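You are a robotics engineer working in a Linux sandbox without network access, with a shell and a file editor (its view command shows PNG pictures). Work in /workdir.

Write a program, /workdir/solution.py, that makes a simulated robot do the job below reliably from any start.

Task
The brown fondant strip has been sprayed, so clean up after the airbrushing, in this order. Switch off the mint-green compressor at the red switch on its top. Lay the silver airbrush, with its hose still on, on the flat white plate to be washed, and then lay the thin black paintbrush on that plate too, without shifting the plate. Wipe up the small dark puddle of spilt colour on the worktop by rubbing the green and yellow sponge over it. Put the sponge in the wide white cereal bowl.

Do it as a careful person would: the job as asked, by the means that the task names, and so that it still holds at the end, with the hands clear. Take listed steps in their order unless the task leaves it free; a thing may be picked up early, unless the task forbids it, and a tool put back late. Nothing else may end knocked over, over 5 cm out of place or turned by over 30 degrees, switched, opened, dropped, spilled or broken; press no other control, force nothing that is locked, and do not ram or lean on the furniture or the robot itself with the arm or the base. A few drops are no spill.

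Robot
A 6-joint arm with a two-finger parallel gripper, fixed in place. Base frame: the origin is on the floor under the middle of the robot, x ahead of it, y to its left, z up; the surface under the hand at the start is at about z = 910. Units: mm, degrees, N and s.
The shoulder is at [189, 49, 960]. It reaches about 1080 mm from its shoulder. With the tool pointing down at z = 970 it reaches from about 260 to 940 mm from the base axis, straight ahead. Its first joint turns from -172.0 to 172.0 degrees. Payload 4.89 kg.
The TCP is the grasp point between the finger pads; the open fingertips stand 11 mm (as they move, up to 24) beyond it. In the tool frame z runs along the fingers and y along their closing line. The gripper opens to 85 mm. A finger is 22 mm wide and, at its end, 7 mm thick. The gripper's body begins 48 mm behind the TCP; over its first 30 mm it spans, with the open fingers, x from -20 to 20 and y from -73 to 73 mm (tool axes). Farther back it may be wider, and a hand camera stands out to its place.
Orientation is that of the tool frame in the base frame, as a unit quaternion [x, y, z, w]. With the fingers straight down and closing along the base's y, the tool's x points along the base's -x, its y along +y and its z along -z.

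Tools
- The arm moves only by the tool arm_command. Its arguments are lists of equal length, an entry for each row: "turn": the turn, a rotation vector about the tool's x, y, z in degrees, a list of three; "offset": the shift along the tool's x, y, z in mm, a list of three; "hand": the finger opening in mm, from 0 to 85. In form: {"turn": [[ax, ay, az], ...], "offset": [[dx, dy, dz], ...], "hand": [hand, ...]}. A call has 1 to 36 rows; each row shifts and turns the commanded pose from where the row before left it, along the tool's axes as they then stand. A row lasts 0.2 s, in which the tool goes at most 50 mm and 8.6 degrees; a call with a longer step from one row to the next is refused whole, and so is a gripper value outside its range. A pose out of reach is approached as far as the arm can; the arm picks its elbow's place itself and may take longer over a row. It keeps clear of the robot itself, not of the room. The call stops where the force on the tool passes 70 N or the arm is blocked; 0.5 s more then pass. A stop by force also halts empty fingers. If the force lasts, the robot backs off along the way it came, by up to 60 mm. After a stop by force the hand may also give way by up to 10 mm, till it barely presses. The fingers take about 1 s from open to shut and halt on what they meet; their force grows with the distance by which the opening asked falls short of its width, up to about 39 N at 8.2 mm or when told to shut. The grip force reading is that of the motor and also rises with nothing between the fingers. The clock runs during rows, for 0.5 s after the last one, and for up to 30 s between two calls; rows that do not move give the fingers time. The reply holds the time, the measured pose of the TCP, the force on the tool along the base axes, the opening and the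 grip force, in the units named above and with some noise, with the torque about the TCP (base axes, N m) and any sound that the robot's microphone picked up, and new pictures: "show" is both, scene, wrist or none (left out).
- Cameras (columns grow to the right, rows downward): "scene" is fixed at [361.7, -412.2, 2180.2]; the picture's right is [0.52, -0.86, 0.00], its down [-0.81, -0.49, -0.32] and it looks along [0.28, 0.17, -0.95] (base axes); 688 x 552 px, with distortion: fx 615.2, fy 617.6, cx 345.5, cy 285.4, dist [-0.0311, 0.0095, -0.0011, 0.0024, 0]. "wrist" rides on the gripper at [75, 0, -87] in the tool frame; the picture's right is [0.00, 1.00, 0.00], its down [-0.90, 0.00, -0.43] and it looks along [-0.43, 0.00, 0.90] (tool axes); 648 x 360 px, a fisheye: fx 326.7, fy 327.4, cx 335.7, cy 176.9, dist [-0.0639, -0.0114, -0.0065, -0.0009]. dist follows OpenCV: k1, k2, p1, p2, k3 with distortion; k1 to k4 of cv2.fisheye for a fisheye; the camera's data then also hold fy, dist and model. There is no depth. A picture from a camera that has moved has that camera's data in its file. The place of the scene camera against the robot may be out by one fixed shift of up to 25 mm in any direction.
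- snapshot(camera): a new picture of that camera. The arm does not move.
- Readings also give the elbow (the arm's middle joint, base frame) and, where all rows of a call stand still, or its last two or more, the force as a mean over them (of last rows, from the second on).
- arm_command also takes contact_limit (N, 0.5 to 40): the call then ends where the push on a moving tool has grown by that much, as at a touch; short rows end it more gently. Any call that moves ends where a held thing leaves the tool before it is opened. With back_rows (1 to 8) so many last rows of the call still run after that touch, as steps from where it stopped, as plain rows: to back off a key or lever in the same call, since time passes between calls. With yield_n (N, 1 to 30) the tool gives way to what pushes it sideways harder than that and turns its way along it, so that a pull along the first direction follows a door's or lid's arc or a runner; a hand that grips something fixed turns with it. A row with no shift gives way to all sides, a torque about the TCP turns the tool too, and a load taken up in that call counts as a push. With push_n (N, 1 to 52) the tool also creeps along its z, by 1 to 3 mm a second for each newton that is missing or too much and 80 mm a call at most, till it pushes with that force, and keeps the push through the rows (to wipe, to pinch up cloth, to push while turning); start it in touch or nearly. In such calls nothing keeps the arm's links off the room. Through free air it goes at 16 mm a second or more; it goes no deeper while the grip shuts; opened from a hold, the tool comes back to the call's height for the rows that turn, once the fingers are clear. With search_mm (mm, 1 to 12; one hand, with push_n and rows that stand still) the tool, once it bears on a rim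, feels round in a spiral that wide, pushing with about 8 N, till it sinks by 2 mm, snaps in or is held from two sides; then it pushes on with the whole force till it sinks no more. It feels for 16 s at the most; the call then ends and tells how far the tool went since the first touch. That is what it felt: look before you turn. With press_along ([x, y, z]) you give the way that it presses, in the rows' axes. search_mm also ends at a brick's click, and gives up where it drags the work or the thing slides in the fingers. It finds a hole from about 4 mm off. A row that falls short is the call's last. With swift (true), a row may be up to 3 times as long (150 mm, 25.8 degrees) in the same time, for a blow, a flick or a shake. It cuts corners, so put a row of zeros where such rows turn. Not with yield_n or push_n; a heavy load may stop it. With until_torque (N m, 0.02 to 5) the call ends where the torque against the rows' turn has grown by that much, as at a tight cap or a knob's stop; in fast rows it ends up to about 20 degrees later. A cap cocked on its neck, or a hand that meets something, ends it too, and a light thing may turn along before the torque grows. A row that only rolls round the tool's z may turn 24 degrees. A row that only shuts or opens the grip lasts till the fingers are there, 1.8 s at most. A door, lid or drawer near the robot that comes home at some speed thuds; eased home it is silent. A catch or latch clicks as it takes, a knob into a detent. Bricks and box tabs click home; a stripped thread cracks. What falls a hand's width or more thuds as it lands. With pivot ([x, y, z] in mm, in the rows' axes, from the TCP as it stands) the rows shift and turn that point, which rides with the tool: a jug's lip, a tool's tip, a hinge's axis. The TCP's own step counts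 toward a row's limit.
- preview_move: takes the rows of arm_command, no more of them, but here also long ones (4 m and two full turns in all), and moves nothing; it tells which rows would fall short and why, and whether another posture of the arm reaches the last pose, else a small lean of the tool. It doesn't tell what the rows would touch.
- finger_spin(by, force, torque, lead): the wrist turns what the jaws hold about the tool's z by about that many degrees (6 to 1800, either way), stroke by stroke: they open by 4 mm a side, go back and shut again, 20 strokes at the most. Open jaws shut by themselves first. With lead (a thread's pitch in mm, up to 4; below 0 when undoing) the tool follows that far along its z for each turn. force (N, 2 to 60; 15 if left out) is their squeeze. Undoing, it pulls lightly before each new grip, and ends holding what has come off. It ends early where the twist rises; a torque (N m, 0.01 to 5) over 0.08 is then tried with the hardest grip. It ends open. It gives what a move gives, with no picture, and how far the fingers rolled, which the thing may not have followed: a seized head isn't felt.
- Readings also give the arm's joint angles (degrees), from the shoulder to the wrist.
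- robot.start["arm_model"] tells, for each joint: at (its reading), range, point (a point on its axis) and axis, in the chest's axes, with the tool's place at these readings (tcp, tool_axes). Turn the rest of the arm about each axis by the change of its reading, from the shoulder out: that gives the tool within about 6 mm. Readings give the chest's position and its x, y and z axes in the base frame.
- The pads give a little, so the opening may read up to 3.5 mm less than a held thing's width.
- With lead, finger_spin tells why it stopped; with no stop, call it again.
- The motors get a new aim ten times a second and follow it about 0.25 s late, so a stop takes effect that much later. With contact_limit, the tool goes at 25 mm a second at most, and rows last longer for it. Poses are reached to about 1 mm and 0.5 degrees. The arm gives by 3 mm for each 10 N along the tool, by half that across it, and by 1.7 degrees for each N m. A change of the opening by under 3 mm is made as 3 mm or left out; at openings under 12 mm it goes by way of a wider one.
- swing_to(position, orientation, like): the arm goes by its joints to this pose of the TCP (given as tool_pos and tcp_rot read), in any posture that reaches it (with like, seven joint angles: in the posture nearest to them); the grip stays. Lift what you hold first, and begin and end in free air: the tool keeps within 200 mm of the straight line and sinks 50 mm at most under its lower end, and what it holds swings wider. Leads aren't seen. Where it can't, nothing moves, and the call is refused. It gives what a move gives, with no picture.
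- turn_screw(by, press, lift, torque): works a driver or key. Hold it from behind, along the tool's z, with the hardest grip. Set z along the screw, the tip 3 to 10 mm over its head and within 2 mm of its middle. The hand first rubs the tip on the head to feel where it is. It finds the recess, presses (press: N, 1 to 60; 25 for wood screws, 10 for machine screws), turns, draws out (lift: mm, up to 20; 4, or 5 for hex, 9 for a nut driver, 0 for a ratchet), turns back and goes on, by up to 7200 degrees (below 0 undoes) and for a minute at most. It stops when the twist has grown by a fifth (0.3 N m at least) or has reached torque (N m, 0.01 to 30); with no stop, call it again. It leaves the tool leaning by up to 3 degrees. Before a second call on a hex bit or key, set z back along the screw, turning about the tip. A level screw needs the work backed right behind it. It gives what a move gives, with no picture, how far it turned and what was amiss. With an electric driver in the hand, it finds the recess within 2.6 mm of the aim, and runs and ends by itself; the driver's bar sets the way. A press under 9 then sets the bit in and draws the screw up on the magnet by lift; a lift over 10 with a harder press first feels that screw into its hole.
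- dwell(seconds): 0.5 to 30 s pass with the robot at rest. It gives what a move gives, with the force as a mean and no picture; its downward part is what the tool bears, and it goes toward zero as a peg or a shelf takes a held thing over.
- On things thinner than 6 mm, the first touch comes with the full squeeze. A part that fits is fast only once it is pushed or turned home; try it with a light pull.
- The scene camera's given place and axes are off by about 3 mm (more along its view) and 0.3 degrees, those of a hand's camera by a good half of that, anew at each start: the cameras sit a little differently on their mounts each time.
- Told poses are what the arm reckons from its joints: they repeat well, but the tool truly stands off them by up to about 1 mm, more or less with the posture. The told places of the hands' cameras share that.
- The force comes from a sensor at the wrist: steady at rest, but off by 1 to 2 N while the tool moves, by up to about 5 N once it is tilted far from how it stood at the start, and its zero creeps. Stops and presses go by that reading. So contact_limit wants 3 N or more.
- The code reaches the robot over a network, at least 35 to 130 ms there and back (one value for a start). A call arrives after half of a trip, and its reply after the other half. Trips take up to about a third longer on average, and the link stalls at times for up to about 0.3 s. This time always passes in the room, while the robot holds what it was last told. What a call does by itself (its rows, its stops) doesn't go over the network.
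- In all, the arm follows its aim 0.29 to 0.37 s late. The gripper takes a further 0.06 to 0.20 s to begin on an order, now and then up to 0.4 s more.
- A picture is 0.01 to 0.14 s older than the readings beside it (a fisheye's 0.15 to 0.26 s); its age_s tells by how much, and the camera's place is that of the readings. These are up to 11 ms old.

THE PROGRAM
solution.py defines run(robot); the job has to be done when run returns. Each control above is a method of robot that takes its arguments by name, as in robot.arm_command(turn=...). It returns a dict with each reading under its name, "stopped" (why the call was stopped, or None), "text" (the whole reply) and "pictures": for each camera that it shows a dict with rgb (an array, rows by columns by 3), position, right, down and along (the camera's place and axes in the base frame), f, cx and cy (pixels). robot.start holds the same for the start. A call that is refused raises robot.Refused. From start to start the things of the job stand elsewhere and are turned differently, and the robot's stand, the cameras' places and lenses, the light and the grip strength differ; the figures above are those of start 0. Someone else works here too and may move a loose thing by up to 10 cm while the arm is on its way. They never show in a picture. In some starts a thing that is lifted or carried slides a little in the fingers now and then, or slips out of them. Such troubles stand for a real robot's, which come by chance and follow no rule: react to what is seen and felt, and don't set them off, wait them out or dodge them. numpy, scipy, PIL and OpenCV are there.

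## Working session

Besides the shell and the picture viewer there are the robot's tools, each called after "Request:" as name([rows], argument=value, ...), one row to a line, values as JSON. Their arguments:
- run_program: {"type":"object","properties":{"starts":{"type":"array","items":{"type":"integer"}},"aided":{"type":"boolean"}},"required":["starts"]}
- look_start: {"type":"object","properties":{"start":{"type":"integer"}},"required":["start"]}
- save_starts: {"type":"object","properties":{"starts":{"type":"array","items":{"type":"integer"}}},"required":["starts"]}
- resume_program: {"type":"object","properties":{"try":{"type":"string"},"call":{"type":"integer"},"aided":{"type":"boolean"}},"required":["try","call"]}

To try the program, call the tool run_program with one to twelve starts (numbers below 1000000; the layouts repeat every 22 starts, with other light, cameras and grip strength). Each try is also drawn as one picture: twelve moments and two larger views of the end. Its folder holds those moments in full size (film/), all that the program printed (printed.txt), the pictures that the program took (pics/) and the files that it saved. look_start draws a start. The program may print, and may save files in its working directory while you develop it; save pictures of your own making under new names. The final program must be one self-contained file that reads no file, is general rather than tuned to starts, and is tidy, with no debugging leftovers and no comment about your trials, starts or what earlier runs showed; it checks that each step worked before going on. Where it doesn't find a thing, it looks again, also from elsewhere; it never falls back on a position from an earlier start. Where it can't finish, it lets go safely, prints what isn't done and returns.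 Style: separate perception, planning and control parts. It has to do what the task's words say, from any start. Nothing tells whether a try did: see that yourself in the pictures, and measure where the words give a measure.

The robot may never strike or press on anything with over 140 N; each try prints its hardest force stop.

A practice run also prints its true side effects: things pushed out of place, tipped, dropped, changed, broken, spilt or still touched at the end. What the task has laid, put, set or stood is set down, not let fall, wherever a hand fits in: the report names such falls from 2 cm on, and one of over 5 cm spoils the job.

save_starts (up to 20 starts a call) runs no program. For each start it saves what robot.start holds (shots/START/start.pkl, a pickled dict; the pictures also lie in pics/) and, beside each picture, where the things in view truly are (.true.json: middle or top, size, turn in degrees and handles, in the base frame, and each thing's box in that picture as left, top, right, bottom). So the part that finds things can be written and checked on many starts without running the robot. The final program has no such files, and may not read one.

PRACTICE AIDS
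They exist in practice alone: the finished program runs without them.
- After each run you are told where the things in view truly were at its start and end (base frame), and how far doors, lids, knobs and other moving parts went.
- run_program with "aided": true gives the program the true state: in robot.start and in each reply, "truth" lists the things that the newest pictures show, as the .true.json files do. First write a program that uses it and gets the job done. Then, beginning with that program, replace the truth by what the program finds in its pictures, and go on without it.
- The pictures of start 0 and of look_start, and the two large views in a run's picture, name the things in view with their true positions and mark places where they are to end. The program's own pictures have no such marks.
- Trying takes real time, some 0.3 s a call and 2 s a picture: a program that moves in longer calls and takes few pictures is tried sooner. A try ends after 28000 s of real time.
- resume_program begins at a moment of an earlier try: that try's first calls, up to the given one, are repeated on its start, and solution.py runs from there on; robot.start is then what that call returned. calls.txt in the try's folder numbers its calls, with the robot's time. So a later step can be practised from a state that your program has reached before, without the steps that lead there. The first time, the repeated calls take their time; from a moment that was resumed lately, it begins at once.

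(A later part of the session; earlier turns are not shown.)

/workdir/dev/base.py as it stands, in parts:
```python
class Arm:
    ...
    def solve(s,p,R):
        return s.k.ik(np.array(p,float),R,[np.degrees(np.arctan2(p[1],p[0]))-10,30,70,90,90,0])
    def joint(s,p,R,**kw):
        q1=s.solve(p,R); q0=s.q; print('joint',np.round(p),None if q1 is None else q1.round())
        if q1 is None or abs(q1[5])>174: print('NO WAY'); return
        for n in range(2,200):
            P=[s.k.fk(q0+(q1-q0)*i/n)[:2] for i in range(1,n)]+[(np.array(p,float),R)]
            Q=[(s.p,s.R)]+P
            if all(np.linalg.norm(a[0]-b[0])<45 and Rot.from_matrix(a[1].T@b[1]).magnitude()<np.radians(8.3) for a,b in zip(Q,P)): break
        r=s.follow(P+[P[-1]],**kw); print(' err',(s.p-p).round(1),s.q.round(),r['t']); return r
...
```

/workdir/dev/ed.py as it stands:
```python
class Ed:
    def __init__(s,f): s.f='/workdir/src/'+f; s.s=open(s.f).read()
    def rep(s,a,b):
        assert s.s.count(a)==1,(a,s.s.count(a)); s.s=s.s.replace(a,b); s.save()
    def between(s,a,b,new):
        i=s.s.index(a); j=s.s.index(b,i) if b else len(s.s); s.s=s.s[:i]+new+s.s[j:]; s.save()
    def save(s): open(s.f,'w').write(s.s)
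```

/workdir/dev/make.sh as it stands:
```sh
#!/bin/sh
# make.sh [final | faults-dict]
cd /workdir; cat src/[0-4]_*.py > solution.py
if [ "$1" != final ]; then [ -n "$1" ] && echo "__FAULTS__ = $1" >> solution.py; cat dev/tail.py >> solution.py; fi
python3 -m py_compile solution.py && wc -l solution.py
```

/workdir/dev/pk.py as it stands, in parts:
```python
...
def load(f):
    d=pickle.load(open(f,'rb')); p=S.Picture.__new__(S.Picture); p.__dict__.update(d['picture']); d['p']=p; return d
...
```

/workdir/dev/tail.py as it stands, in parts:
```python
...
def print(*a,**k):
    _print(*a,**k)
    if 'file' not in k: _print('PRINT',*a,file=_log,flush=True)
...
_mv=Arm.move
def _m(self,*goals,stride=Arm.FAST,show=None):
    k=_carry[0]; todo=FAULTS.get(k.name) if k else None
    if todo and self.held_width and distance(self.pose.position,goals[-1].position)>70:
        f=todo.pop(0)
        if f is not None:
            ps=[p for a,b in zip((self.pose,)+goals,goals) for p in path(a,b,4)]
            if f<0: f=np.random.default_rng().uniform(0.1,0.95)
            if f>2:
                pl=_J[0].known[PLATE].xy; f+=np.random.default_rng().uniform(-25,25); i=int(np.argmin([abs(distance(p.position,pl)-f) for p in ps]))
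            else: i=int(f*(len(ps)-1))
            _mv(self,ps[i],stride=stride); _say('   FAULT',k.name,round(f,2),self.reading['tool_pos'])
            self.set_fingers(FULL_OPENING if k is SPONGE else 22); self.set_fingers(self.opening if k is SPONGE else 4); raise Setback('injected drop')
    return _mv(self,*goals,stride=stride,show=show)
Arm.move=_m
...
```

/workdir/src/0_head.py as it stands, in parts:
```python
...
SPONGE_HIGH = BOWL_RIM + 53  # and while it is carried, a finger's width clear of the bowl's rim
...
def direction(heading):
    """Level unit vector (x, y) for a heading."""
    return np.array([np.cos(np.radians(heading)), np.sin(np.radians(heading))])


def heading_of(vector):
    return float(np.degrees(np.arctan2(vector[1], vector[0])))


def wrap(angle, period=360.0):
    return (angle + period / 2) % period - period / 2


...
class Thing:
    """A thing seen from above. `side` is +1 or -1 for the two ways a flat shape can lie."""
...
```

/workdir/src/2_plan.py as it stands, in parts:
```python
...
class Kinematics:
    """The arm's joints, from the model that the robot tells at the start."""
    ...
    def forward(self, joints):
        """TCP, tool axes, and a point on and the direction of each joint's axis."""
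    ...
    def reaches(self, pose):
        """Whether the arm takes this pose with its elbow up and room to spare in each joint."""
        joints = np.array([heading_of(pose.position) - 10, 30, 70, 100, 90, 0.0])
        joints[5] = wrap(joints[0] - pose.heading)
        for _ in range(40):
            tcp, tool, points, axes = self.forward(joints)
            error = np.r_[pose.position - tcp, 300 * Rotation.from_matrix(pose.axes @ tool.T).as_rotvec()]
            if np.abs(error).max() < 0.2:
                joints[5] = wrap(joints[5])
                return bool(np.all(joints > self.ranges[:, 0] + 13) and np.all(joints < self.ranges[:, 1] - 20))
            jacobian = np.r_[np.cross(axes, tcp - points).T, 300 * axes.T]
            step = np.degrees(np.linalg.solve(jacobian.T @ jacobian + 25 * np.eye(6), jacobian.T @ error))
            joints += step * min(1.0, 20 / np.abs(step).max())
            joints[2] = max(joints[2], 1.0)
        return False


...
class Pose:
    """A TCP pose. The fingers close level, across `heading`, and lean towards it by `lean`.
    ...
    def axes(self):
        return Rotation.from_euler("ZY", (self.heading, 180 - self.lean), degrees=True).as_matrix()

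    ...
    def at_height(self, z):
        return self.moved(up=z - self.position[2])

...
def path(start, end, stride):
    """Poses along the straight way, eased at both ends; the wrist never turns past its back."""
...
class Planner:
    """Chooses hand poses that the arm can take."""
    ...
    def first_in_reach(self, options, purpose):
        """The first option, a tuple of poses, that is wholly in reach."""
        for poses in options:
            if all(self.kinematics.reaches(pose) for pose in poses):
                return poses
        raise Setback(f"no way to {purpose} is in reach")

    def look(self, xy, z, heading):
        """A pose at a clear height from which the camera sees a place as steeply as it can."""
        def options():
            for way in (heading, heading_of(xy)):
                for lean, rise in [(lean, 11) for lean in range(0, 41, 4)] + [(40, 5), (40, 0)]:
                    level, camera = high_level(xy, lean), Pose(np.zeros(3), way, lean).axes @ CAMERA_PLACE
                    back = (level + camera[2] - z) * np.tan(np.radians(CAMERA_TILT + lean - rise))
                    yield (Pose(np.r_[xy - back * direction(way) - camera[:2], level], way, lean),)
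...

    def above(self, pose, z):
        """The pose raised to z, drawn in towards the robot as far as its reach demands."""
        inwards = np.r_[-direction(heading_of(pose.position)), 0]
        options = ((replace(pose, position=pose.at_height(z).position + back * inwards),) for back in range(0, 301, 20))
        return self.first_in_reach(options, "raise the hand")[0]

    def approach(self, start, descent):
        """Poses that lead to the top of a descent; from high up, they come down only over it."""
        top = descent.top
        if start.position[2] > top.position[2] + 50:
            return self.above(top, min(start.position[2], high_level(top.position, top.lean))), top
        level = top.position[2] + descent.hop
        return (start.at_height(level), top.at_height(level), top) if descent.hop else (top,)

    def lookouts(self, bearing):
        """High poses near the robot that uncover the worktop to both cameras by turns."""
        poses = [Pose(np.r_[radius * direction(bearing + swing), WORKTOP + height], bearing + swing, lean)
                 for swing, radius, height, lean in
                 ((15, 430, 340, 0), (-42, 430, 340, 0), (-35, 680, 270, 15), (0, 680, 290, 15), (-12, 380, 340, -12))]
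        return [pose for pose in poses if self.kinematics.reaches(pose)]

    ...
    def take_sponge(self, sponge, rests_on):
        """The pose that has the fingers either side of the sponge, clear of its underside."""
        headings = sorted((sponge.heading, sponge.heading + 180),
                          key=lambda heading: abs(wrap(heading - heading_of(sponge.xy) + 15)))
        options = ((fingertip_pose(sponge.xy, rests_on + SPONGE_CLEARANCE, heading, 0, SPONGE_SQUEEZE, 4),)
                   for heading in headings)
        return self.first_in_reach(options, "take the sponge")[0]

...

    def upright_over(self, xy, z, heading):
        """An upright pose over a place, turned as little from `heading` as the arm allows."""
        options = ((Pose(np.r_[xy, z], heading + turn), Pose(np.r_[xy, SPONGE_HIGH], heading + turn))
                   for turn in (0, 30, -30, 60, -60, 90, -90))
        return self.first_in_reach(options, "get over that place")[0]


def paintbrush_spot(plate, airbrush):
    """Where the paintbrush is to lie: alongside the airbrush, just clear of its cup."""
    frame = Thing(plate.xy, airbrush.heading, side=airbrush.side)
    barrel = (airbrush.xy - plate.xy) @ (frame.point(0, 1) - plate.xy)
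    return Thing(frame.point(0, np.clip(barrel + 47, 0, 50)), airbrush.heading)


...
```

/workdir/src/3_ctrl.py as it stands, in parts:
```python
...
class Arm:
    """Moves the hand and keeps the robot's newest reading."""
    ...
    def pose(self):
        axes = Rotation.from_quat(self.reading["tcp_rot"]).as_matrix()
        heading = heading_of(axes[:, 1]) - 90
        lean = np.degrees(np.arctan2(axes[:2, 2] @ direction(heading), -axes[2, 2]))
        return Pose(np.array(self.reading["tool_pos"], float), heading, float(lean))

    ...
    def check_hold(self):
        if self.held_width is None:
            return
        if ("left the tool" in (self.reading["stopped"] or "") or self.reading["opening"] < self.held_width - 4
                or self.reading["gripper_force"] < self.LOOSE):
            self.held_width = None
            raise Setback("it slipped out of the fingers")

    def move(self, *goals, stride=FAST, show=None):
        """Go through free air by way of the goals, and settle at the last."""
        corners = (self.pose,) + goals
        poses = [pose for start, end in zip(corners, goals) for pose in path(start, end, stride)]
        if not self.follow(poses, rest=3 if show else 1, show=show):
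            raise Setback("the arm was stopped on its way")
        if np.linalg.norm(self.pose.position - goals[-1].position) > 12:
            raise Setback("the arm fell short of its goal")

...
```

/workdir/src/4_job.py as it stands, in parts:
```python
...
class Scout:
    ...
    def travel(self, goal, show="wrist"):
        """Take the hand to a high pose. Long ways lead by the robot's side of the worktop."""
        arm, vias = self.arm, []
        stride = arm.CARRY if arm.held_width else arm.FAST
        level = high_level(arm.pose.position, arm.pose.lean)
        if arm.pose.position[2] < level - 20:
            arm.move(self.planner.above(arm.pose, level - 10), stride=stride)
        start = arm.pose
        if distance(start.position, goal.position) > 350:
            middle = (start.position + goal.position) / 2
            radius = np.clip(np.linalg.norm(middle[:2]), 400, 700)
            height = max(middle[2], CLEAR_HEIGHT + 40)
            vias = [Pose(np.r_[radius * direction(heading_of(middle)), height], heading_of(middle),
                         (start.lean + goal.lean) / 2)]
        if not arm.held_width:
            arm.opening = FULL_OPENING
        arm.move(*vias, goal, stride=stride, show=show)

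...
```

```bash
cd /workdir; grep -n "" runs/027_start7/log.txt | cut -c1-210 | tail -62 | head -48; echo; grep -n "" runs/027_start13/log.txt | cut -c1-210 | tail -52 | head -30; tail -14 runs/027_start7/calls.txt | cut -c1-200
```

```text
54:120.8 cmd {'contact_limit': 4.0} [837.7, 256.2, 946.1] lean 0 F [0.6, 0.1, 1.0] open 9.0 28.0 ['stopped in row 22: the force on the tool changed b']
55:   touch 3.1
56:122.3 cmd  [837.7, 256.2, 946.1] lean 0 F [0.6, 0.3, 0.8] open 23.8 0.2 
57:128.1 #22 find plate W  [([851, 241], 0, 0.86)] err -1.1 0.0 0.0
58:128.1 #23 find paintbrush W {'rests_on': 925.0291139240506} [([836, 254], -141, 1.03), ([836, 254], -141, 1.03), ([836, 254], -141, 1.03)] err 2.7 0.0 0.2
59:131.8 #24 find puddle W  [([571, 75], 143, 0.87)] 
60:136.4 #25 find bowl S  [([224, 370], 0, 0.54)] err -7.8 9.0 0.0
61:136.4 #26 find bowl W  [([231, 359], 0, 1.0), ([747, 126], 0, 0.48)] err -1.2 -2.5 0.0
62:139.2 #27 find bowl W  [([231, 359], 0, 1.0)] err -1.1 -2.1 0.0
63:   STALE bowl [27. 54.]
64:141.9 #28 find sponge W {'rests_on': 910.0} [([424, 268], 125, 0.89), ([424, 268], 125, 0.44)] err -0.6 2.1 0.0
65:146.1 #29 find sponge W {'rests_on': 910.0} [([425, 270], 125, 0.88), ([425, 270], 125, 0.44)] err 0.2 0.1 0.0
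66:149.2 #30 find sponge W {'rests_on': 910.0} [([425, 270], 125, 0.86), ([424, 271], 125, 0.4)] err -0.4 0.0 0.0
67:152.3 cmd {'contact_limit': 6.0} [425.2, 270.1, 941.6] lean 0 F [0.2, 0.2, 0.0] open 85.0 0.0 
68:   touch -1.4
69:154.0 cmd  [425.5, 270.2, 943.6] lean 0 F [0.0, 0.4, 4.3] open 48.4 6.5 
70:154.9 cmd  [425.5, 270.2, 943.6] lean 0 F [0.0, 0.2, 4.3] open 48.4 6.4 
71:   TRUTH 161.0 sponge [572.  75. 932.] None None tcp [571.1, 74.8, 953.9]
72:   TRUTH 163.3 sponge [572.  75. 926.] None None tcp [571.5, 74.7, 945.6]
73:163.3 cmd {'contact_limit': 3.5} [571.5, 74.7, 945.6] lean 0 F [0.6, -0.2, 1.8] open 48.4 5.5 ['stopped in row 9: the force on the tool changed by']
74:   touch -1.4
75:   TRUTH 171.2 sponge [569.  72. 926.] None None tcp [570.4, 73.9, 939.2]
76:171.2 cmd {'push_n': 7} [570.4, 73.9, 939.2] lean 0 F [-2.3, -1.9, 6.3] open 48.8 6.5 
77:   TRUTH 175.7 sponge [ 624.  217. 1008.] None None tcp [623.4, 217.4, 1029.1]
78:175.7 #31 find puddle W {'least_area': 120} [] 
79:   TRUTH 181.7 sponge [ 258.  413. 1000.] None None tcp [258.1, 412.7, 1021.2]
80:181.7 #32 find bowl W  [([231, 360], 0, 0.5)] err -0.9 -0.5 0.0
81:   BLIND bowl
82:   TRUTH 184.0 sponge [ 258.  413. 1094.] None None tcp [257.6, 412.5, 1115.3]
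83:   TRUTH 185.9 sponge [ 242.  338. 1100.] None None tcp [241.5, 338.0, 1122.0]
84:185.9 cmd  [241.5, 338.0, 1122.0] lean 0 F [-0.2, 0.5, -0.2] open 48.0 5.1 ['out of reach, approached as far as the arm can: ro']
85:PRINT stow_sponge: the arm fell short of its goal
86:   TRUTH 204.9 sponge [241. 341. 947.] None None tcp [241.5, 339.5, 960.8]
87:204.9 cmd {'contact_limit': 4.5} [241.5, 339.5, 960.8] lean 0 F [-0.7, 0.8, 2.9] open 48.4 5.9 ['stopped in row 13: the force on the tool changed b']
88:206.7 cmd {'contact_limit': 4.5} [241.1, 338.1, 956.8] lean 0 F [-0.4, 2.4, 4.9] open 48.4 5.8 ['stopped in row 7: the force on the tool changed by']
89:   TRUTH 208.5 small bowl [234. 357. 918.] -103.0 None tcp [242.2, 338.7, 954.8]
90:208.5 cmd {'contact_limit': 4.5} [242.2, 338.7, 954.8] lean 0 F [-0.8, 1.9, 3.7] open 48.4 6.1 ['stopped in row 6: the force on the tool changed by']
91:210.1 cmd {'contact_limit': 4.5} [242.0, 337.5, 954.8] lean 0 F [-0.6, 2.0, 4.9] open 48.4 5.8 ['stopped in row 5: the force on the tool changed by']
92:   touch 24.2
93:   TRUTH 212.2 sponge [240. 335. 952.] None None tcp [242.0, 337.8, 954.7]
94:   TRUTH 212.2 small bowl [235. 346. 918.] -108.0 None tcp [242.0, 337.8, 954.7]
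95:212.2 cmd  [242.0, 337.8, 954.7] lean 0 F [0.3, 0.0, -0.3] open 85.0 0.1 
96:213.9 cmd  [241.2, 335.8, 1098.3] lean 0 F [-0.5, -0.5, -0.2] open 85.0 0.0 ['out of reach, approached as far as the arm can: ro']
97:PRINT stow_sponge: the arm fell short of its goal
98:215.0 cmd  [241.2, 335.9, 1098.2] lean 0 F [-0.5, -0.3, -0.1] open 85.0 0.1 
99:215.9 cmd  [241.2, 335.9, 1098.2] lean 0 F [-0.5, -0.6, 0.1] open 85.0 0.0 ['out of reach, approached as far as the arm can: ro']
100:PRINT stow_sponge: the arm fell short of its goal
101:217.0 cmd  [241.2, 335.9, 1098.2] lean 0 F [-0.7, -0.6, -0.4] open 85.0 0.2 

69:153.1 #28 find sponge W {'rests_on': 910.0} [([550, 207], 39, 0.83), ([550, 207], 39, 0.41)] err 0.9 0.1 0.0
70:156.2 cmd {'contact_limit': 6.0} [549.4, 206.4, 942.9] lean 0 F [0.0, 0.5, 0.4] open 85.1 0.0 
71:   touch -0.1
72:158.0 cmd  [549.3, 206.4, 944.7] lean 0 F [-0.7, 0.5, 4.0] open 48.0 6.0 
73:158.9 cmd  [549.3, 206.4, 944.7] lean 0 F [-0.4, 0.5, 4.0] open 48.0 6.8 
74:   TRUTH 164.1 sponge [574.  76. 931.] None None tcp [574.3, 76.0, 954.0]
75:   TRUTH 166.3 sponge [573.  76. 926.] None None tcp [572.8, 75.9, 946.7]
76:166.3 cmd {'contact_limit': 3.5} [572.8, 75.9, 946.7] lean 0 F [-0.3, 0.8, 3.0] open 48.0 5.5 ['stopped in row 8: the force on the tool changed by']
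77:   touch -0.3
78:   TRUTH 174.2 sponge [577.  74. 926.] None None tcp [575.4, 75.6, 940.6]
79:174.2 cmd {'push_n': 7} [575.4, 75.6, 940.6] lean 0 F [3.3, -2.0, 7.0] open 47.3 7.3 
80:   TRUTH 179.6 sponge [ 631.  214. 1006.] None None tcp [631.2, 214.3, 1028.8]
81:179.6 #29 find puddle W {'least_area': 120} [] 
82:   TRUTH 185.7 sponge [260. 424. 997.] None None tcp [259.9, 424.3, 1019.8]
83:185.7 #30 find bowl W  [([234, 370], 0, 0.43)] err -0.3 -0.6 0.0
84:   BLIND bowl
85:   TRUTH 188.1 sponge [ 260.  424. 1091.] None None tcp [259.9, 424.3, 1114.4]
86:   TRUTH 190.1 sponge [ 238.  343. 1100.] None None tcp [238.0, 342.9, 1122.7]
87:190.1 cmd  [238.0, 342.9, 1122.7] lean 0 F [0.0, 0.8, -0.2] open 46.9 5.5 ['out of reach, approached as far as the arm can: ro']
88:PRINT stow_sponge: the arm fell short of its goal
89:   TRUTH 209.2 sponge [238. 344. 948.] None None tcp [238.6, 343.7, 962.4]
90:   TRUTH 209.2 small bowl [234. 369. 923.] 64.0 None tcp [238.6, 343.7, 962.4]
91:209.2 cmd {'contact_limit': 4.5} [238.6, 343.7, 962.4] lean 0 F [-0.1, 1.7, 3.8] open 47.3 6.6 ['stopped in row 13: the force on the tool changed b']
92:210.9 cmd {'contact_limit': 4.5} [238.1, 343.6, 960.7] lean 0 F [0.0, 2.1, 4.6] open 47.3 6.2 ['stopped in row 6: the force on the tool changed by']
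93:212.7 cmd {'contact_limit': 4.5} [238.0, 342.7, 959.0] lean 0 F [-0.3, 1.0, 5.7] open 47.3 6.6 ['stopped in row 6: the force on the tool changed by']
94:214.5 cmd {'contact_limit': 4.5} [237.7, 342.6, 957.8] lean 0 F [-0.2, 2.1, 5.8] open 47.3 6.0 ['stopped in row 6: the force on the tool changed by']
95:   touch 27.1
96:   TRUTH 216.7 sponge [235. 340. 952.] None None tcp [238.2, 342.3, 957.6]
97:   TRUTH 216.7 small bowl [235. 352. 918.] 59.0 None tcp [238.2, 342.3, 957.6]
98:216.7 cmd  [238.2, 342.3, 957.6] lean 0 F [0.4, 0.2, 0.3] open 85.1 0.1 
64 212.2 s arm_command
65 213.9 s arm_command
66 215.0 s arm_command
67 215.9 s arm_command
68 217.0 s arm_command
69 217.9 s arm_command
70 219.0 s arm_command
71 219.9 s arm_command
72 221.0 s arm_command
73 221.9 s arm_command
74 223.0 s arm_command
75 223.9 s arm_command
76 225.1 s arm_command
77 226.1 s arm_command
```

```bash
cd /workdir; cp solution.py dev/last_debug.py; cat > solution.py <<'E'
import numpy as np, pickle
def run(robot):
    s=robot.start
    print({k:v for k,v in s.items() if k not in ('pictures','text','arm_model','truth')})
    pickle.dump({k:v for k,v in s.items() if k!='pictures'},open('s.pkl','wb'))
    r=robot.arm_command(turn=[[0,0,0]],offset=[[0,0,-20]],hand=[85])
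    print(r['text'])
    r=robot.preview_move(turn=[[0,0,0]],offset=[[0,0,-40]],hand=[85])
    print(r['text'])
E
```

```text
(no output)
```

Request:
resume_program(try="027_start7", call=65)

```text
start 7: the program ran to its end; ended at 215 s after 2 calls; force stops 0; side effects: none; picture: runs/028_start7/film.png
truly, at the start (base frame, mm): compressor switch middle [783.0, 704.0, 996.0], turned to 24.0 degrees (shut 0.0, open 24.0); airbrush middle [1070.0, 120.0, 916.0], turned -36.0 degrees; side plate middle [852.0, 241.0, 920.0], turned -125.0 degrees; fine paintbrush middle [723.0, -191.0, 914.0], turned 106.0 degrees; sponge middle [425.0, 270.0, 926.0]; small bowl top [232.0, 361.0, 918.0], turned -102.0 degrees; cereal bowl middle [232.0, 361.0, 944.0], turned -102.0 degrees
truly, at the end (base frame, mm): compressor switch middle [782.0, 704.0, 996.0], turned to -0.0 degrees (shut 0.0, open 24.0); airbrush middle [869.0, 209.0, 926.0], turned 24.0 degrees; side plate middle [852.0, 241.0, 920.0], turned -125.0 degrees; fine paintbrush middle [838.0, 256.0, 927.0], turned -141.0 degrees; sponge middle [240.0, 335.0, 952.0]; small bowl top [235.0, 346.0, 918.0], turned -108.0 degrees; cereal bowl middle [235.0, 346.0, 944.0], turned -108.0 degrees; striped cake middle [442.0, 612.0, 991.0], turned -45.0 degrees; top tool unit drawer middle [457.0, 337.0, 780.0], slid to 0.0 (shut 0.0, open 475.0)
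truly, parts that move: compressor switch turns from 0 (shut) to 24 (open) degrees: 24 at the start, -0 to 24 on the way, -0 at the end; pressure dial turns from 0 (shut) to 180 (open) degrees: 90 at the start, 90 to 90 on the way, 90 at the end; brown colour flip lid turns from 0 (shut) to 165 (open) degrees: 104 at the start, 104 to 104 on the way, 104 at the end; stock cupboard drawer slides from 0 (shut) to 475 (open) mm: 0 at the start, 0 to 0 on the way, 0 at the end; top tool unit drawer slides from 0 (shut) to 475 (open) mm: 0 at the start, 0 to 0 on the way, 0 at the end; turntable plate turns from 0 (shut) to 360 (open) degrees: 0 at the start, 0 to 0 on the way, 0 at the end
{'stopped': None, 't': 213.9, 'tool_pos': [241.2, 335.9, 1098.1], 'tcp_rot': [0.177, 0.984, 0.001, -0.002], 'ft_force': [-0.5, -0.5, -0.2], 'ft_torque': [0.06, -0.05, 0.0], 'opening': 85.0, 'gripper_force': 0.0, 'joint angles': [40.9, -18.4, 0.0, 111.8, 93.3, 89.7, 61.3], 'elbow': [-46.0, -83.0, 1362.9], 'out of reach, approached as far as the arm can': "row 5 (row 5: the arm would meet the robot's body; short by 4.0 mm and 0.0 degrees)", "joints allow a turn about the tool's z of": [110.0, -230.0], 'chest position': [-0.1, -0.1, 960.1], 'chest axes': [[1.0, 0.0, 0.0], [0.0, 1.0, 0.0], [0.0, 0.0, 1.0]]}
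t: 214.8
tool_pos: [241.3, 336.0, 1098.0]
tcp_rot: [0.177, 0.984, 0.001, -0.002]
ft_force: [-0.4, -0.4, -0.2]
ft_torque: [0.06, -0.04, 0.0]
opening: 85.0
gripper_force: 0.1
joint angles: [40.9, -18.4, 0.0, 111.7, 93.3, 89.7, 61.3]
elbow: [-46.0, -82.1, 1363.0]
out of reach, approached as far as the arm can: row 1 (row 1: the arm would meet the robot's body; short by 20.0 mm and 0.0 degrees)
joints allow a turn about the tool's z of: [110.0, -230.0]
chest position: [-0.1, -0.1, 960.1]
chest axes: [[1.0, 0.0, 0.0], [0.0, 1.0, 0.0], [0.0, 0.0, 1.0]]
would fall short: row 1 (row 1: the arm would meet the robot's body; short by 40.0 mm and 0.0 degrees; no clear posture reaches the last pose from here; it does with the tool turned by [-14.0, 5.0, 0.0] degrees about the base axes)
```

```bash
cd /workdir; cat src/0_head.py src/1_perc.py src/2_plan.py src/3_ctrl.py > solution.py; cat >> solution.py <<'E'

def run(robot):
    arm=Arm(robot); K=Kinematics(robot.start)
    def ok(goal, via):
        position=np.array(arm.reading['tool_pos'],float); axes=Rotation.from_quat(arm.reading['tcp_rot']).as_matrix(); T=[];O=[]
        for p in via+[goal]:
            T.append(Rotation.from_matrix(axes.T@p.axes).as_rotvec(degrees=True).tolist()); O.append((axes.T@(p.position-position)).tolist()); position,axes=p.position,p.axes
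        t=robot.preview_move(turn=T,offset=O,hand=[85]*len(T))['text']
        return t
    import re
    b0=heading_of(arm.pose.position)
    for b in (-60,-30,0,15,30,45,60,75,90):
        out=[]
        for z in (950,1125,1250):
            via=[Pose(np.r_[600*direction(x),1200],x) for x in np.linspace(b0,b,4)]+[Pose(np.r_[600*direction(b),z],b)]
            t=ok(Pose(np.r_[300*direction(b),z],b),via)
            m=re.search(r'row 6: ([^;]*); short by ([\d.]+)',t)
            out.append(f"{300+float(m.group(2)):.0f} {m.group(1)[-22:]}" if m else t[:40])
        print(b,out)
E
```

```text
(no output)
```

Request:
run_program(starts=[7,0], aided=true)

```text
start 7: the program ran to its end; ended at 2 s after 27 calls; force stops 0; side effects: sponge was laid on the spill, not wiped over it; picture: runs/029_start7/film.png
truly, at the start (base frame, mm): compressor switch middle [783.0, 704.0, 996.0], turned to 24.0 degrees (shut 0.0, open 24.0); airbrush middle [1070.0, 120.0, 916.0], turned -36.0 degrees; side plate middle [852.0, 241.0, 920.0], turned -125.0 degrees; fine paintbrush middle [723.0, -191.0, 914.0], turned 106.0 degrees; sponge middle [425.0, 270.0, 926.0]; small bowl top [232.0, 361.0, 918.0], turned -102.0 degrees; cereal bowl middle [232.0, 361.0, 944.0], turned -102.0 degrees
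truly, at the end (base frame, mm): compressor switch middle [783.0, 704.0, 996.0], turned to 24.0 degrees (shut 0.0, open 24.0); airbrush middle [1070.0, 120.0, 916.0], turned -36.0 degrees; side plate middle [852.0, 241.0, 920.0], turned -125.0 degrees; fine paintbrush middle [723.0, -191.0, 914.0], turned 106.0 degrees; sponge middle [425.0, 270.0, 926.0]; small bowl top [232.0, 361.0, 918.0], turned -102.0 degrees; cereal bowl middle [232.0, 361.0, 944.0], turned -102.0 degrees
truly, parts that move: compressor switch turns from 0 (shut) to 24 (open) degrees: 24 at the start, 24 to 24 on the way, 24 at the end
-60 ['every row is in reach', 'every row is in reach', "443  meet the robot's body"]
-30 ['every row is in reach', 'every row is in reach', 'every row is in reach']
0 ['every row is in reach', 'every row is in reach', 'every row is in reach']
15 ['every row is in reach', 'every row is in reach', 'every row is in reach']
30 ['every row is in reach', 'every row is in reach', 'every row is in reach']
45 ['every row is in reach', 'every row is in reach', 'every row is in reach']
60 ["379  meet the robot's body", "421  meet the robot's body", "400  meet the robot's body"]
75 ["370  meet the robot's body", "411  meet the robot's body", "393  meet the robot's body"]
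90 ["371  meet the robot's body", "418  meet the robot's body", "400  meet the robot's body"]

start 0: the program ran to its end; ended at 2 s after 27 calls; force stops 0; side effects: sponge was laid on the spill, not wiped over it; picture: runs/029_start0/film.png
truly, at the start (base frame, mm): compressor switch middle [1051.0, -56.0, 996.0], turned to 24.0 degrees (shut 0.0, open 24.0); airbrush middle [841.0, -672.0, 916.0], turned -81.0 degrees; side plate middle [719.0, -374.0, 920.0], turned -178.0 degrees; fine paintbrush middle [497.0, -529.0, 914.0], turned 117.0 degrees; sponge middle [482.0, -230.0, 926.0]; small bowl top [435.0, 133.0, 918.0], turned -33.0 degrees
truly, at the end (base frame, mm): compressor switch middle [1051.0, -56.0, 996.0], turned to 24.0 degrees (shut 0.0, open 24.0); airbrush middle [841.0, -672.0, 916.0], turned -81.0 degrees; side plate middle [719.0, -374.0, 920.0], turned -178.0 degrees; fine paintbrush middle [497.0, -529.0, 914.0], turned 117.0 degrees; sponge middle [482.0, -230.0, 926.0]; small bowl top [435.0, 133.0, 918.0], turned -33.0 degrees
truly, parts that move: compressor switch turns from 0 (shut) to 24 (open) degrees: 24 at the start, 24 to 24 on the way, 24 at the end
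-60 ['every row is in reach', 'every row is in reach', "346  meet the robot's body"]
-30 ['every row is in reach', 'every row is in reach', 'every row is in reach']
0 ['every row is in reach', 'every row is in reach', 'every row is in reach']
15 ['every row is in reach', 'every row is in reach', 'every row is in reach']
30 ['every row is in reach', 'every row is in reach', 'every row is in reach']
45 ['every row is in reach', 'every row is in reach', 'every row is in reach']
60 ["379  meet the robot's body", "420  meet the robot's body", "399  meet the robot's body"]
75 ["370  meet the robot's body", "410  meet the robot's body", "391  meet the robot's body"]
90 ["371  meet the robot's body", "416  meet the robot's body", "399  meet the robot's body"]
```

```bash
cd /workdir; cat > dev/near.py <<'E'
import sys,pickle,json,glob,numpy as np,types
src=''.join(open(f'/workdir/src/{f}').read() for f in ('0_head.py','1_perc.py','2_plan.py'))
S=types.ModuleType('S'); sys.modules['S']=S; exec(src,S.__dict__)
from scipy.spatial.transform import Rotation
def ik(K,pose):
    joints=np.array([S.heading_of(pose.position)-10,30,70,100,90,0.]); joints[5]=S.wrap(joints[0]-pose.heading)
    for _ in range(60):
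        tcp,tool,points,axes=K.forward(joints)
        e=np.r_[pose.position-tcp,300*Rotation.from_matrix(pose.axes@tool.T).as_rotvec()]
        if abs(e).max()<.2: return joints
        J=np.r_[np.cross(axes,tcp-points).T,300*axes.T]; st=np.degrees(np.linalg.solve(J.T@J+25*np.eye(6),J.T@e)); joints+=st*min(1,20/abs(st).max())
if __name__=='__main__':
    K=S.Kinematics(pickle.load(open('shots/7/start.pkl','rb')))
    for b,r,z in [(60,379,950),(60,421,1125),(60,400,1250),(75,370,950),(75,411,1125),(75,393,1250),(90,371,950),(90,418,1125),(90,400,1250),(54.3,413.5,1098),(45,300,950),(45,300,1125),(45,300,1250),(57,429,1030),(57,429,1115),(-60,443,1250),(-60,346,1250),(-60,300,1125)]:
        print(b,r,z,ik(K,S.Pose(np.r_[r*S.direction(b),z],b)).round(1))
    for s in range(22):
        out={}
        for f in glob.glob(f'shots/{s}/pics/*.true.json')+glob.glob(f'shots/{s+22}/pics/*.true.json'):
            t=json.load(open(f)); t=t if isinstance(t,list) else t.get('things')
            for x in t:
                c=np.array(x.get('centre',x.get('top')))[:2]; out[x['name'].split()[-1]]=(int(np.hypot(*c)),int(S.heading_of(c)))
        print(s,{k:out.get(k) for k in ('switch','bowl','sponge','paintbrush')})
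E
python3 dev/near.py
```

```text
60 379 950 [ 46.1 -17.  133.5 116.4  90.  -13.9]
60 421 1125 [ 47.7 -16.5 106.6  90.1  90.  -12.3]
60 400 1250 [ 46.9 -16.8  88.2  71.4  90.  -13. ]
75 370 950 [ 62.3 -15.9 132.7 116.8  90.  -12.6]
75 411 1125 [ 63.7 -15.8 106.1  90.3  90.  -11.3]
75 393 1250 [ 63.2 -15.7  87.4  71.8  90.  -11.8]
90 371 950 [ 78.3 -13.  130.7 117.7  90.  -11.7]
90 418 1125 [ 79.6 -12.4 103.6  91.2  90.  -10.3]
90 400 1250 [ 79.1 -12.6  85.2  72.6  90.  -10.8]
54.3 413.5 1098 [ 41.1 -18.4 111.8  93.4  90.  -13.2]
45 300 950 [ 23.4 -36.4 142.7 106.3  90.  -21.5]
45 300 1125 [ 23.4 -38.  117.4  79.5  90.  -21.6]
45 300 1250 [ 23.4 -32.4  96.2  63.8  90.  -21.6]
57 429 1030 [ 44.6 -14.  118.8 104.8  90.  -12.4]
57 429 1115 [ 44.6 -15.8 107.5  91.8  90.  -12.4]
-60 443 1250 [-86.  -11.   84.   73.   90.  -25.9]
-60 346 1250 [-94.1 -24.1  92.6  68.4  90.  -34.1]
-60 300 1125 [-100.1  -35.6  116.6   81.    90.   -40. ]
0 {'switch': (1052, -3), 'bowl': (454, 17), 'sponge': (534, -25), 'paintbrush': (725, -46)}
1 {'switch': (1052, 41), 'bowl': (513, 50), 'sponge': (567, 25), 'paintbrush': (731, 1)}
2 {'switch': (1051, 2), 'bowl': (453, 15), 'sponge': (406, -7), 'paintbrush': (741, -54)}
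3 {'switch': (1051, 2), 'bowl': (428, 6), 'sponge': (462, -13), 'paintbrush': (522, -43)}
4 {'switch': (1051, 2), 'bowl': (506, 8), 'sponge': (380, -13), 'paintbrush': (662, -38)}
5 {'switch': (1051, 2), 'bowl': (546, 17), 'sponge': (414, -19), 'paintbrush': (726, -54)}
6 {'switch': (1051, 2), 'bowl': (471, 13), 'sponge': (448, -6), 'paintbrush': (807, -50)}
7 {'switch': (1052, 41), 'bowl': (429, 57), 'sponge': (503, 32), 'paintbrush': (747, -14)}
8 {'switch': (1051, 2), 'bowl': (501, 13), 'sponge': (473, -13), 'paintbrush': (688, -53)}
9 {'switch': (1051, 2), 'bowl': (457, 6), 'sponge': (458, -18), 'paintbrush': (716, -51)}
10 {'switch': (1052, 41), 'bowl': (431, 58), 'sponge': (565, 21), 'paintbrush': (882, -9)}
11 {'switch': (1052, 41), 'bowl': (525, 62), 'sponge': (476, 39), 'paintbrush': (818, -14)}
12 {'switch': (1051, 44), 'bowl': (508, 62), 'sponge': (376, 28), 'paintbrush': (661, -7)}
13 {'switch': (1052, 41), 'bowl': (438, 57), 'sponge': (586, 20), 'paintbrush': (915, -18)}
14 {'switch': (1051, 2), 'bowl': (470, 15), 'sponge': (404, -19), 'paintbrush': (871, -50)}
15 {'switch': (1051, 2), 'bowl': (529, 19), 'sponge': (429, -20), 'paintbrush': (606, -40)}
16 {'switch': (1051, 2), 'bowl': (516, 26), 'sponge': (362, 3), 'paintbrush': (782, -49)}
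17 {'switch': (1051, 2), 'bowl': (493, 10), 'sponge': (448, -18), 'paintbrush': (859, -51)}
18 {'switch': None, 'bowl': None, 'sponge': None, 'paintbrush': None}
19 {'switch': (1052, 41), 'bowl': (497, 58), 'sponge': (474, 35), 'paintbrush': (839, -6)}
20 {'switch': (1052, -3), 'bowl': (453, 9), 'sponge': (565, -22), 'paintbrush': (707, -51)}
21 {'switch': (1051, 2), 'bowl': (544, 25), 'sponge': (484, 4), 'paintbrush': (553, -45)}
```

```bash
cd /workdir; for s in 0 13; do grep -n "" runs/027_start$s/log.txt | cut -c1-190 | sed -n 22,46p; echo; done; grep -n "" runs/027_start8/log.txt | cut -c1-190 | grep -B8 -A3 "slipped"
```

```text
22:45.3 cmd  [851.1, -675.5, 934.7] lean 46 F [-0.5, -0.4, 1.0] open 10.3 38.7 
23:47.1 cmd  [851.1, -675.5, 934.7] lean 46 F [0.0, -0.3, 0.5] open 10.3 24.3 
24:48.0 cmd  [851.1, -675.5, 934.7] lean 46 F [-0.2, -0.1, 0.6] open 10.3 23.8 
25:   TRUTH 53.2 airbrush [ 777. -564.  986.] -58.0 92 tcp [792.4, -565.8, 1001.5]
26:   TRUTH 56.7 airbrush [ 705. -411.  967.] -11.0 93 tcp [718.0, -400.7, 987.2]
27:56.7 #13 find plate W  [([718, -374], 0, 0.52)] err -0.7 0.4 0.0
28:   BLIND plate
29:   TRUTH 59.3 airbrush [ 705. -411. 1086.] -11.0 86 tcp [718.5, -400.9, 1112.4]
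30:   TRUTH 61.8 airbrush [ 702. -494. 1078.] -11.0 90 tcp [723.8, -483.2, 1098.3]
31:61.8 #14 find plate W  [([718, -373], 0, 0.82)] err -0.6 1.1 0.0
32:   TRUTH 65.6 airbrush [ 707. -410.  960.] -12.0 85 tcp [719.2, -400.1, 987.1]
33:   TRUTH 67.5 airbrush [ 708. -410.  957.] -11.0 83 tcp [719.9, -399.5, 983.1]
34:67.5 cmd {'contact_limit': 4.0} [719.9, -399.5, 983.1] lean 28 F [-0.1, -1.2, -1.2] open 10.3 23.4 ['stopped in row 7: the force on the tool changed by']
35:   TRUTH 73.4 airbrush [ 711. -410.  931.] -11.0 89 tcp [721.3, -399.4, 940.7]
36:   TRUTH 73.4 side plate [ 716. -377.  920.] 179.0 0 tcp [721.3, -399.4, 940.7]
37:73.4 cmd {'contact_limit': 8.0} [721.3, -399.4, 940.7] lean 46 F [-0.3, -1.2, 1.2] open 10.3 23.4 ['stopped in row 26: the force on the tool changed b']
38:   touch -2.8
39:   TRUTH 75.0 airbrush [ 712. -410.  926.] -11.0 91 tcp [721.1, -399.5, 940.5]
40:75.0 cmd  [721.1, -399.5, 940.5] lean 46 F [-1.0, -1.9, -0.5] open 23.5 0.1 
41:82.5 #15 find plate W  [([714, -377], 0, 0.85)] err -1.7 0.3 0.0
42:82.5 #16 find airbrush W {'rests_on': 923.8000000000001} [([699, -400], 4, 0.63), ([698, -402], -82, 0.41), ([710, -480], 11, 0.39)] err 1.9 4.8 0.9
43:86.6 #17 find paintbrush W {'rests_on': 910.0} [([495, -528], 117, 1.01), ([495, -529], 118, 0.97), ([496, -529], 118, 0.9)] err 1.9 1.6 0.0
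44:   grip Grip(along=0, floor=910.0, may_feel=True) [[0.0, 0.0, 0.0, 0.0, 0.0, 0.0], [0.0, 0.0, 0.0, 0.0, 0.0, 0.0]]
45:89.1 #18 find paintbrush W {'rests_on': 910.0} [([496, -528], 116, 1.0), ([500, -540], -62, 0.95), ([496, -529], 116, 0.93)] err 1.0 0.2 -0.8
46:   grip Grip(along=0, floor=910.0, may_feel=True) [[0.0, 0.0, 0.0, 0.0, 0.0, 0.0], [0.0, 0.0, 0.0, 0.0, 0.0, 0.0]]

22:47.4 cmd  [1080.3, 126.3, 936.3] lean 42 F [2.3, 0.6, -1.7] open 10.3 35.0 
23:48.3 cmd  [1080.3, 126.3, 936.3] lean 42 F [2.5, 0.7, -1.9] open 10.3 35.3 
24:   TRUTH 52.9 airbrush [983. 163. 984.] -19.0 95 tcp [996.6, 171.4, 1000.9]
25:   TRUTH 55.8 airbrush [893. 233. 964.] 14.0 91 tcp [901.8, 248.6, 986.8]
26:55.8 #13 find plate W  [([891, 274], 0, 0.53)] err 1.9 2.1 0.0
27:   BLIND plate
28:   TRUTH 58.4 airbrush [ 893.  233. 1080.] 14.0 88 tcp [901.7, 248.4, 1104.8]
29:   TRUTH 60.9 airbrush [ 906.  144. 1077.] 15.0 74 tcp [917.7, 161.5, 1104.0]
30:60.9 #14 find plate W  [([890, 273], 0, 0.95)] err 0.7 0.7 0.0
31:   TRUTH 65.0 airbrush [895. 234. 958.] 14.0 72 tcp [902.6, 248.4, 986.8]
32:   TRUTH 67.4 airbrush [900. 236. 951.] 13.0 77 tcp [905.7, 250.1, 979.0]
33:67.4 cmd {'contact_limit': 4.0} [905.7, 250.1, 979.0] lean 27 F [1.0, 2.1, -1.1] open 10.8 22.5 ['stopped in row 9: the force on the tool changed by']
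34:   TRUTH 72.9 airbrush [899. 236. 929.] 14.0 90 tcp [903.7, 249.8, 942.1]
35:   TRUTH 72.9 side plate [886. 269. 920.] 22.0 1 tcp [903.7, 249.8, 942.1]
36:72.9 cmd {'contact_limit': 8.0} [903.7, 249.8, 942.1] lean 43 F [1.6, 3.4, 1.1] open 10.3 22.4 ['stopped in row 24: the force on the tool changed b']
37:   touch -2.0
38:74.4 cmd  [904.2, 250.1, 941.7] lean 43 F [1.5, 2.4, -0.6] open 23.5 0.2 
39:81.7 #15 find plate W  [([887, 268], 0, 0.83)] err 0.8 -0.7 0.0
40:81.7 #16 find airbrush W {'rests_on': 923.8000000000001} [([886, 240], 28, 0.69), ([928, 166], 118, 0.4), ([884, 238], -58, 0.39)] err 3.2 4.4 -0.3
41:87.9 #17 find paintbrush W {'rests_on': 910.0} [([868, -291], -157, 1.05), ([868, -291], -157, 1.05), ([868, -291], -157, 1.03)] err -0.2 0.7 0.2
42:   grip Grip(along=0, floor=910.0, may_feel=True) [[0.0, 0.0, 0.0, 0.0, 0.0, 0.0], [0.0, 0.0, 0.0, 0.0, 0.0, 0.0]]
43:91.6 #18 find paintbrush W {'rests_on': 910.0} [([870, -290], -157, 1.03), ([870, -290], -157, 1.03), ([869, -289], -156, 0.8)] err -2.3 0.7 0.0
44:   grip Grip(along=0, floor=910.0, may_feel=True) [[0.0, 0.0, 0.0, 0.0, 0.0, 0.0], [0.0, 0.0, 0.0, 0.0, 0.0, 0.0]]
45:95.5 #19 find paintbrush W {'rests_on': 910.0} [([870, -290], -157, 0.83), ([870, -289], -157, 0.83), ([870, -289], -157, 0.79)] err -1.9 0.4 0.2
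46:98.7 cmd {'contact_limit': 4.5} [868.9, -290.3, 934.5] lean 5 F [0.4, 0.5, 0.3] open 27.9 0.2 ['stopped in row 12: the force on the tool changed b']

17:   grip Grip(along=23, floor=910.0, may_feel=True) [[0.0, 0.0, 0.0, 0.009999999776482582, 0.07999999821186066, 0.10999999940395355], [0.0, 0.0, 0.0, 0.0, 0.0, 0.0]]
18:38.3 #12 find airbrush W {'rests_on': 910.0} [([848, -560], -65, 0.79), ([845, -557], -66, 0.75), ([849, -564], 116, 0.44)] err 5.2 4.6 1.4
19:42.6 cmd {'contact_limit': 4.5} [853.7, -577.2, 936.9] lean 26 F [0.1, -0.6, 0.7] open 28.0 0.2 ['stopped in row 16: the force on the tool changed b']
20:   touch 1.3
21:45.6 cmd  [853.8, -577.2, 938.2] lean 26 F [0.3, -0.5, 0.4] open 10.4 30.7 
22:46.5 cmd  [853.8, -577.2, 938.2] lean 26 F [0.3, -0.8, 0.4] open 10.4 31.1 
23:   TRUTH 48.1 airbrush [ 836. -568.  916.] -81.0 87 tcp [842.0, -562.2, 962.9]
24:48.1 cmd  [842.0, -562.2, 962.9] lean 26 F [-0.4, -0.4, 0.0] open 0.0 24.2 ['stopped in row 6: the held thing left the tool; th']
25:PRINT lay_airbrush: it slipped out of the fingers
26:49.8 cmd  [842.0, -562.0, 962.7] lean 26 F [0.1, -0.1, 0.0] open 28.0 0.0 
27:55.0 #13 find plate W  [([774, -349], 0, 0.84)] err 0.3 -0.1 0.0
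28:57.8 #14 find airbrush W {'rests_on': 910.0} [([842, -555], -68, 0.78), ([832, -558], -54, 0.4), ([842, -554], -156, 0.37)] err 3.7 4.3 -1.1
--
81:   touch -0.2
82:176.4 cmd  [460.4, -110.1, 944.8] lean 0 F [-0.2, -0.2, 4.6] open 46.0 6.7 
83:177.3 cmd  [460.4, -110.1, 944.8] lean 0 F [-0.4, -0.2, 4.4] open 46.0 7.2 
84:   TRUTH 182.4 sponge [ 458. -251.  929.] None None tcp [457.9, -250.1, 952.6]
85:   TRUTH 184.4 sponge [ 459. -251.  926.] None None tcp [459.1, -250.6, 947.3]
86:184.4 cmd {'contact_limit': 3.5} [459.1, -250.6, 947.3] lean 0 F [0.2, 0.3, 2.8] open 45.6 6.1 ['stopped in row 7: the force on the tool changed by']
87:   touch 0.3
88:193.0 cmd {'push_n': 7} [458.2, -250.9, 942.2] lean 0 F [-2.0, 0.2, 7.7] open 39.6 9.4 
89:PRINT wipe: it slipped out of the fingers
90:195.6 cmd  [457.4, -251.8, 943.1] lean 0 F [0.0, 0.4, 0.3] open 85.2 0.0 
91:201.2 #33 find sponge W {'rests_on': 910.0} [([457, -252], 88, 0.93), ([457, -252], 88, 0.47)] err 0.6 0.0 0.0
92:204.6 #34 find sponge W {'rests_on': 910.0} [([458, -252], 88, 0.88), ([458, -252], 88, 0.44)] err 1.3 -0.7 0.0
```

```bash
cd /workdir; python3 - <<'E'
import sys; sys.path.insert(0,'dev')
from ed import Ed
c=Ed('3_ctrl.py')
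c.rep('''self.reading["opening"] < self.held_width - 4
''','''self.reading["opening"] < 0.62 * self.held_width
''')
c.rep('''    def move(self, *goals, stride=FAST, show=None):
        """Go through free air by way of the goals, and settle at the last."""''','''    def move(self, *goals, stride=FAST, show=None, slack=12.0):
        """Go through free air by way of the goals, and settle within `slack` of the last."""''')
c.rep("goals[-1].position) > 12:","goals[-1].position) > slack:")
p=Ed('2_plan.py')
p.rep('''                return bool(np.all(joints > self.ranges[:, 0] + 13) and np.all(joints < self.ranges[:, 1] - 20))
''','''                backs_into_stand = joints[0] > 30 and joints[1] < -15.3
                return not backs_into_stand and bool(np.all((joints > self.ranges[:, 0] + 13)
                                                            & (joints < self.ranges[:, 1] - 20)))
''')
p.rep('''        """Whether the arm takes this pose with its elbow up and room to spare in each joint."""''',
'''        """Whether the arm takes this pose with its elbow up, clear of its stand, and room in each joint."""''')
p.between('    def above(self','    def approach(','''    def above(self, pose, z):
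        """The pose raised to z, shifted towards or away from the robot as far as its reach demands."""
        outwards = np.r_[direction(heading_of(pose.position)), 0]
        options = ((replace(pose, position=pose.at_height(z).position + shift * outwards),)
                   for shift in sorted(range(-300, 101, 20), key=abs))
        return self.first_in_reach(options, "raise the hand")[0]

''')
p.between('    def upright_over(','def paintbrush_spot','''    def sponge_over(self, xy, z, heading):
        """A pose over a place, as upright and turned as little from `heading` as the arm allows."""
        options = ((Pose(np.r_[xy, z], heading + turn, lean), Pose(np.r_[xy, SPONGE_HIGH], heading + turn, lean))
                   for lean in (0, -8, 8) for turn in (0, 30, -30, 60, -60, 90, -90))
        return self.first_in_reach(options, "get over that place")[0]


''')
j=Ed('4_job.py')
j.s=j.s.replace('upright_over','sponge_over'); j.save()
j.rep("level - 10), stride=stride)","level - 10), stride=stride, slack=45)")
j.rep("arm.move(*vias, goal, stride=stride, show=show)","arm.move(*vias, goal, stride=stride, show=show, slack=45)")
E
sed -i 's/def _m(self,\*goals,stride=Arm.FAST,show=None):/def _m(self,*goals,stride=Arm.FAST,show=None,**kw):/; s/return _mv(self,\*goals,stride=stride,show=show)/return _mv(self,*goals,stride=stride,show=show,**kw)/' dev/tail.py
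sh dev/make.sh "{'blind bowl':[1]}"; python3 - <<'E'
import sys; sys.path.insert(0,'/workdir/dev')
from near import *
K=S.Kinematics(pickle.load(open('/workdir/shots/7/start.pkl','rb'))); P=S.Planner(K)
for r in (429,410,390,370):
    xy=r*S.direction(58)
    for f in (lambda:P.sponge_over(xy,963,-20),lambda:P.look(xy,978,58),lambda:P.above(S.Pose(np.r_[xy,1030],-20),1115)):
        try: q=f(); print(r,np.hypot(*q.position[:2]).round(),q.position[2].round(),q.heading,q.lean,ik(K,q)[:2].round(1))
        except S.Setback as e: print(r,e)
print([ (np.hypot(*p.position[:2]).round(), round(p.heading)) for p in P.lookouts(42)], [ (np.hypot(*p.position[:2]).round(), round(p.heading)) for p in P.lookouts(0)])
E
```

```text
1596 solution.py
429 429.0 963.0 -20 0 [ 45.7 -10. ]
429 444.0 1125.0 58 0 [ 46.2 -13.4]
429 449.0 1115.0 -20 0.0 [ 46.3 -12.7]
410 410.0 963.0 10 -8 [ 42.2 -10.4]
410 330.0 1125.0 58 32 [ 25.5 -56.5]
410 450.0 1115.0 -20 0.0 [ 46.4 -12.5]
390 390.0 963.0 70 -8 [ 46.6 -11.5]
390 325.0 1125.0 58 28 [ 27.9 -53.9]
390 450.0 1115.0 -20 0.0 [ 46.4 -12.5]
370 no way to get over that place is in reach
370 319.0 1125.0 58 24 [ 29.7 -51.8]
370 450.0 1115.0 -20 0.0 [ 46.4 -12.5]
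[(np.float64(430.0), 57), (np.float64(430.0), 0), (np.float64(680.0), 7), (np.float64(680.0), 42), (np.float64(380.0), 30)] [(np.float64(430.0), 15), (np.float64(430.0), -42), (np.float64(680.0), -35), (np.float64(680.0), 0), (np.float64(380.0), -12)]
```

```bash
cd /workdir; python3 - <<'E'
import sys; sys.path.insert(0,'dev')
from ed import Ed
p=Ed('2_plan.py')
p.rep('''                backs_into_stand = joints[0] > 30 and joints[1] < -15.3
''','''                backs_into_stand = joints[1] < (-15.3 if joints[0] > 30 else -33)
''')
p.rep('''[(lean, 11) for lean in range(0, 41, 4)] + [(40, 5), (40, 0)]:''','''[(lean, 11) for lean in (*range(0, 41, 4), -6, -12)] + [(40, 5), (40, 0)]:''')
p.rep("for lean in (0, -8, 8) for turn","for lean in (0, -8, 8, -14, 14) for turn")
E
sh dev/make.sh "{'blind bowl':[1]}"; python3 - <<'E'
import sys; sys.path.insert(0,'/workdir/dev')
from near import *
K=S.Kinematics(pickle.load(open('/workdir/shots/7/start.pkl','rb'))); P=S.Planner(K)
for b,r in ((58,429),(58,410),(58,390),(58,370),(3,362),(3,320),(28,376),(40,376),(45,360)):
    xy=r*S.direction(b); o=[]
    for f in (lambda:P.sponge_over(xy,963,-20),lambda:P.look(xy,950,b),lambda:P.above(S.Pose(np.r_[xy,1030],-20),1115),lambda:P.take_sponge(S.Thing(xy,20),910)):
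        try: q=f(); o.append((int(np.hypot(*q.position[:2])),int(q.heading),q.lean,ik(K,q)[:2].round().tolist()))
        except S.Setback as e: o.append('X')
    print(b,r,o)
E
```

```text
1596 solution.py
58 429 [(428, -20, 0, [46.0, -10.0]), (436, 58, 0, [46.0, -14.0]), (448, -20, 0.0, [46.0, -13.0]), (428, 20, 0, [46.0, -8.0])]
58 410 [(409, 10, -8, [42.0, -10.0]), (435, 58, -6, [47.0, -11.0]), (449, -20, 0.0, [46.0, -13.0]), (409, 20, 0, [45.0, -11.0])]
58 390 [(390, 70, -8, [47.0, -11.0]), (415, 58, -6, [46.0, -14.0]), (450, -20, 0.0, [46.0, -13.0]), (390, 20, 0, [44.0, -15.0])]
58 370 [(370, 40, -14, [43.0, -12.0]), (413, 58, -12, [47.0, -10.0]), (450, -20, 0.0, [46.0, -13.0]), 'X']
3 362 [(362, -20, 0, [-23.0, -28.0]), (369, 3, 0, [-22.0, -30.0]), (362, -20, 0.0, [-23.0, -31.0]), (362, 20, 0, [-23.0, -26.0])]
3 320 [(320, -20, -8, [-26.0, -31.0]), (345, 3, -6, [-22.0, -29.0]), (359, -20, 0.0, [-23.0, -31.0]), 'X']
28 376 [(376, -20, 0, [9.0, -23.0]), (383, 28, 0, [9.0, -26.0]), (376, -20, 0.0, [9.0, -27.0]), (376, 20, 0, [9.0, -22.0])]
40 376 [(376, -20, 0, [23.0, -22.0]), (383, 40, 0, [23.0, -25.0]), (376, -20, 0.0, [23.0, -26.0]), (376, 20, 0, [23.0, -20.0])]
45 360 [(360, -20, 0, [28.0, -24.0]), (367, 45, 0, [28.0, -27.0]), (360, -20, 0.0, [28.0, -28.0]), (360, 20, 0, [28.0, -23.0])]
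```

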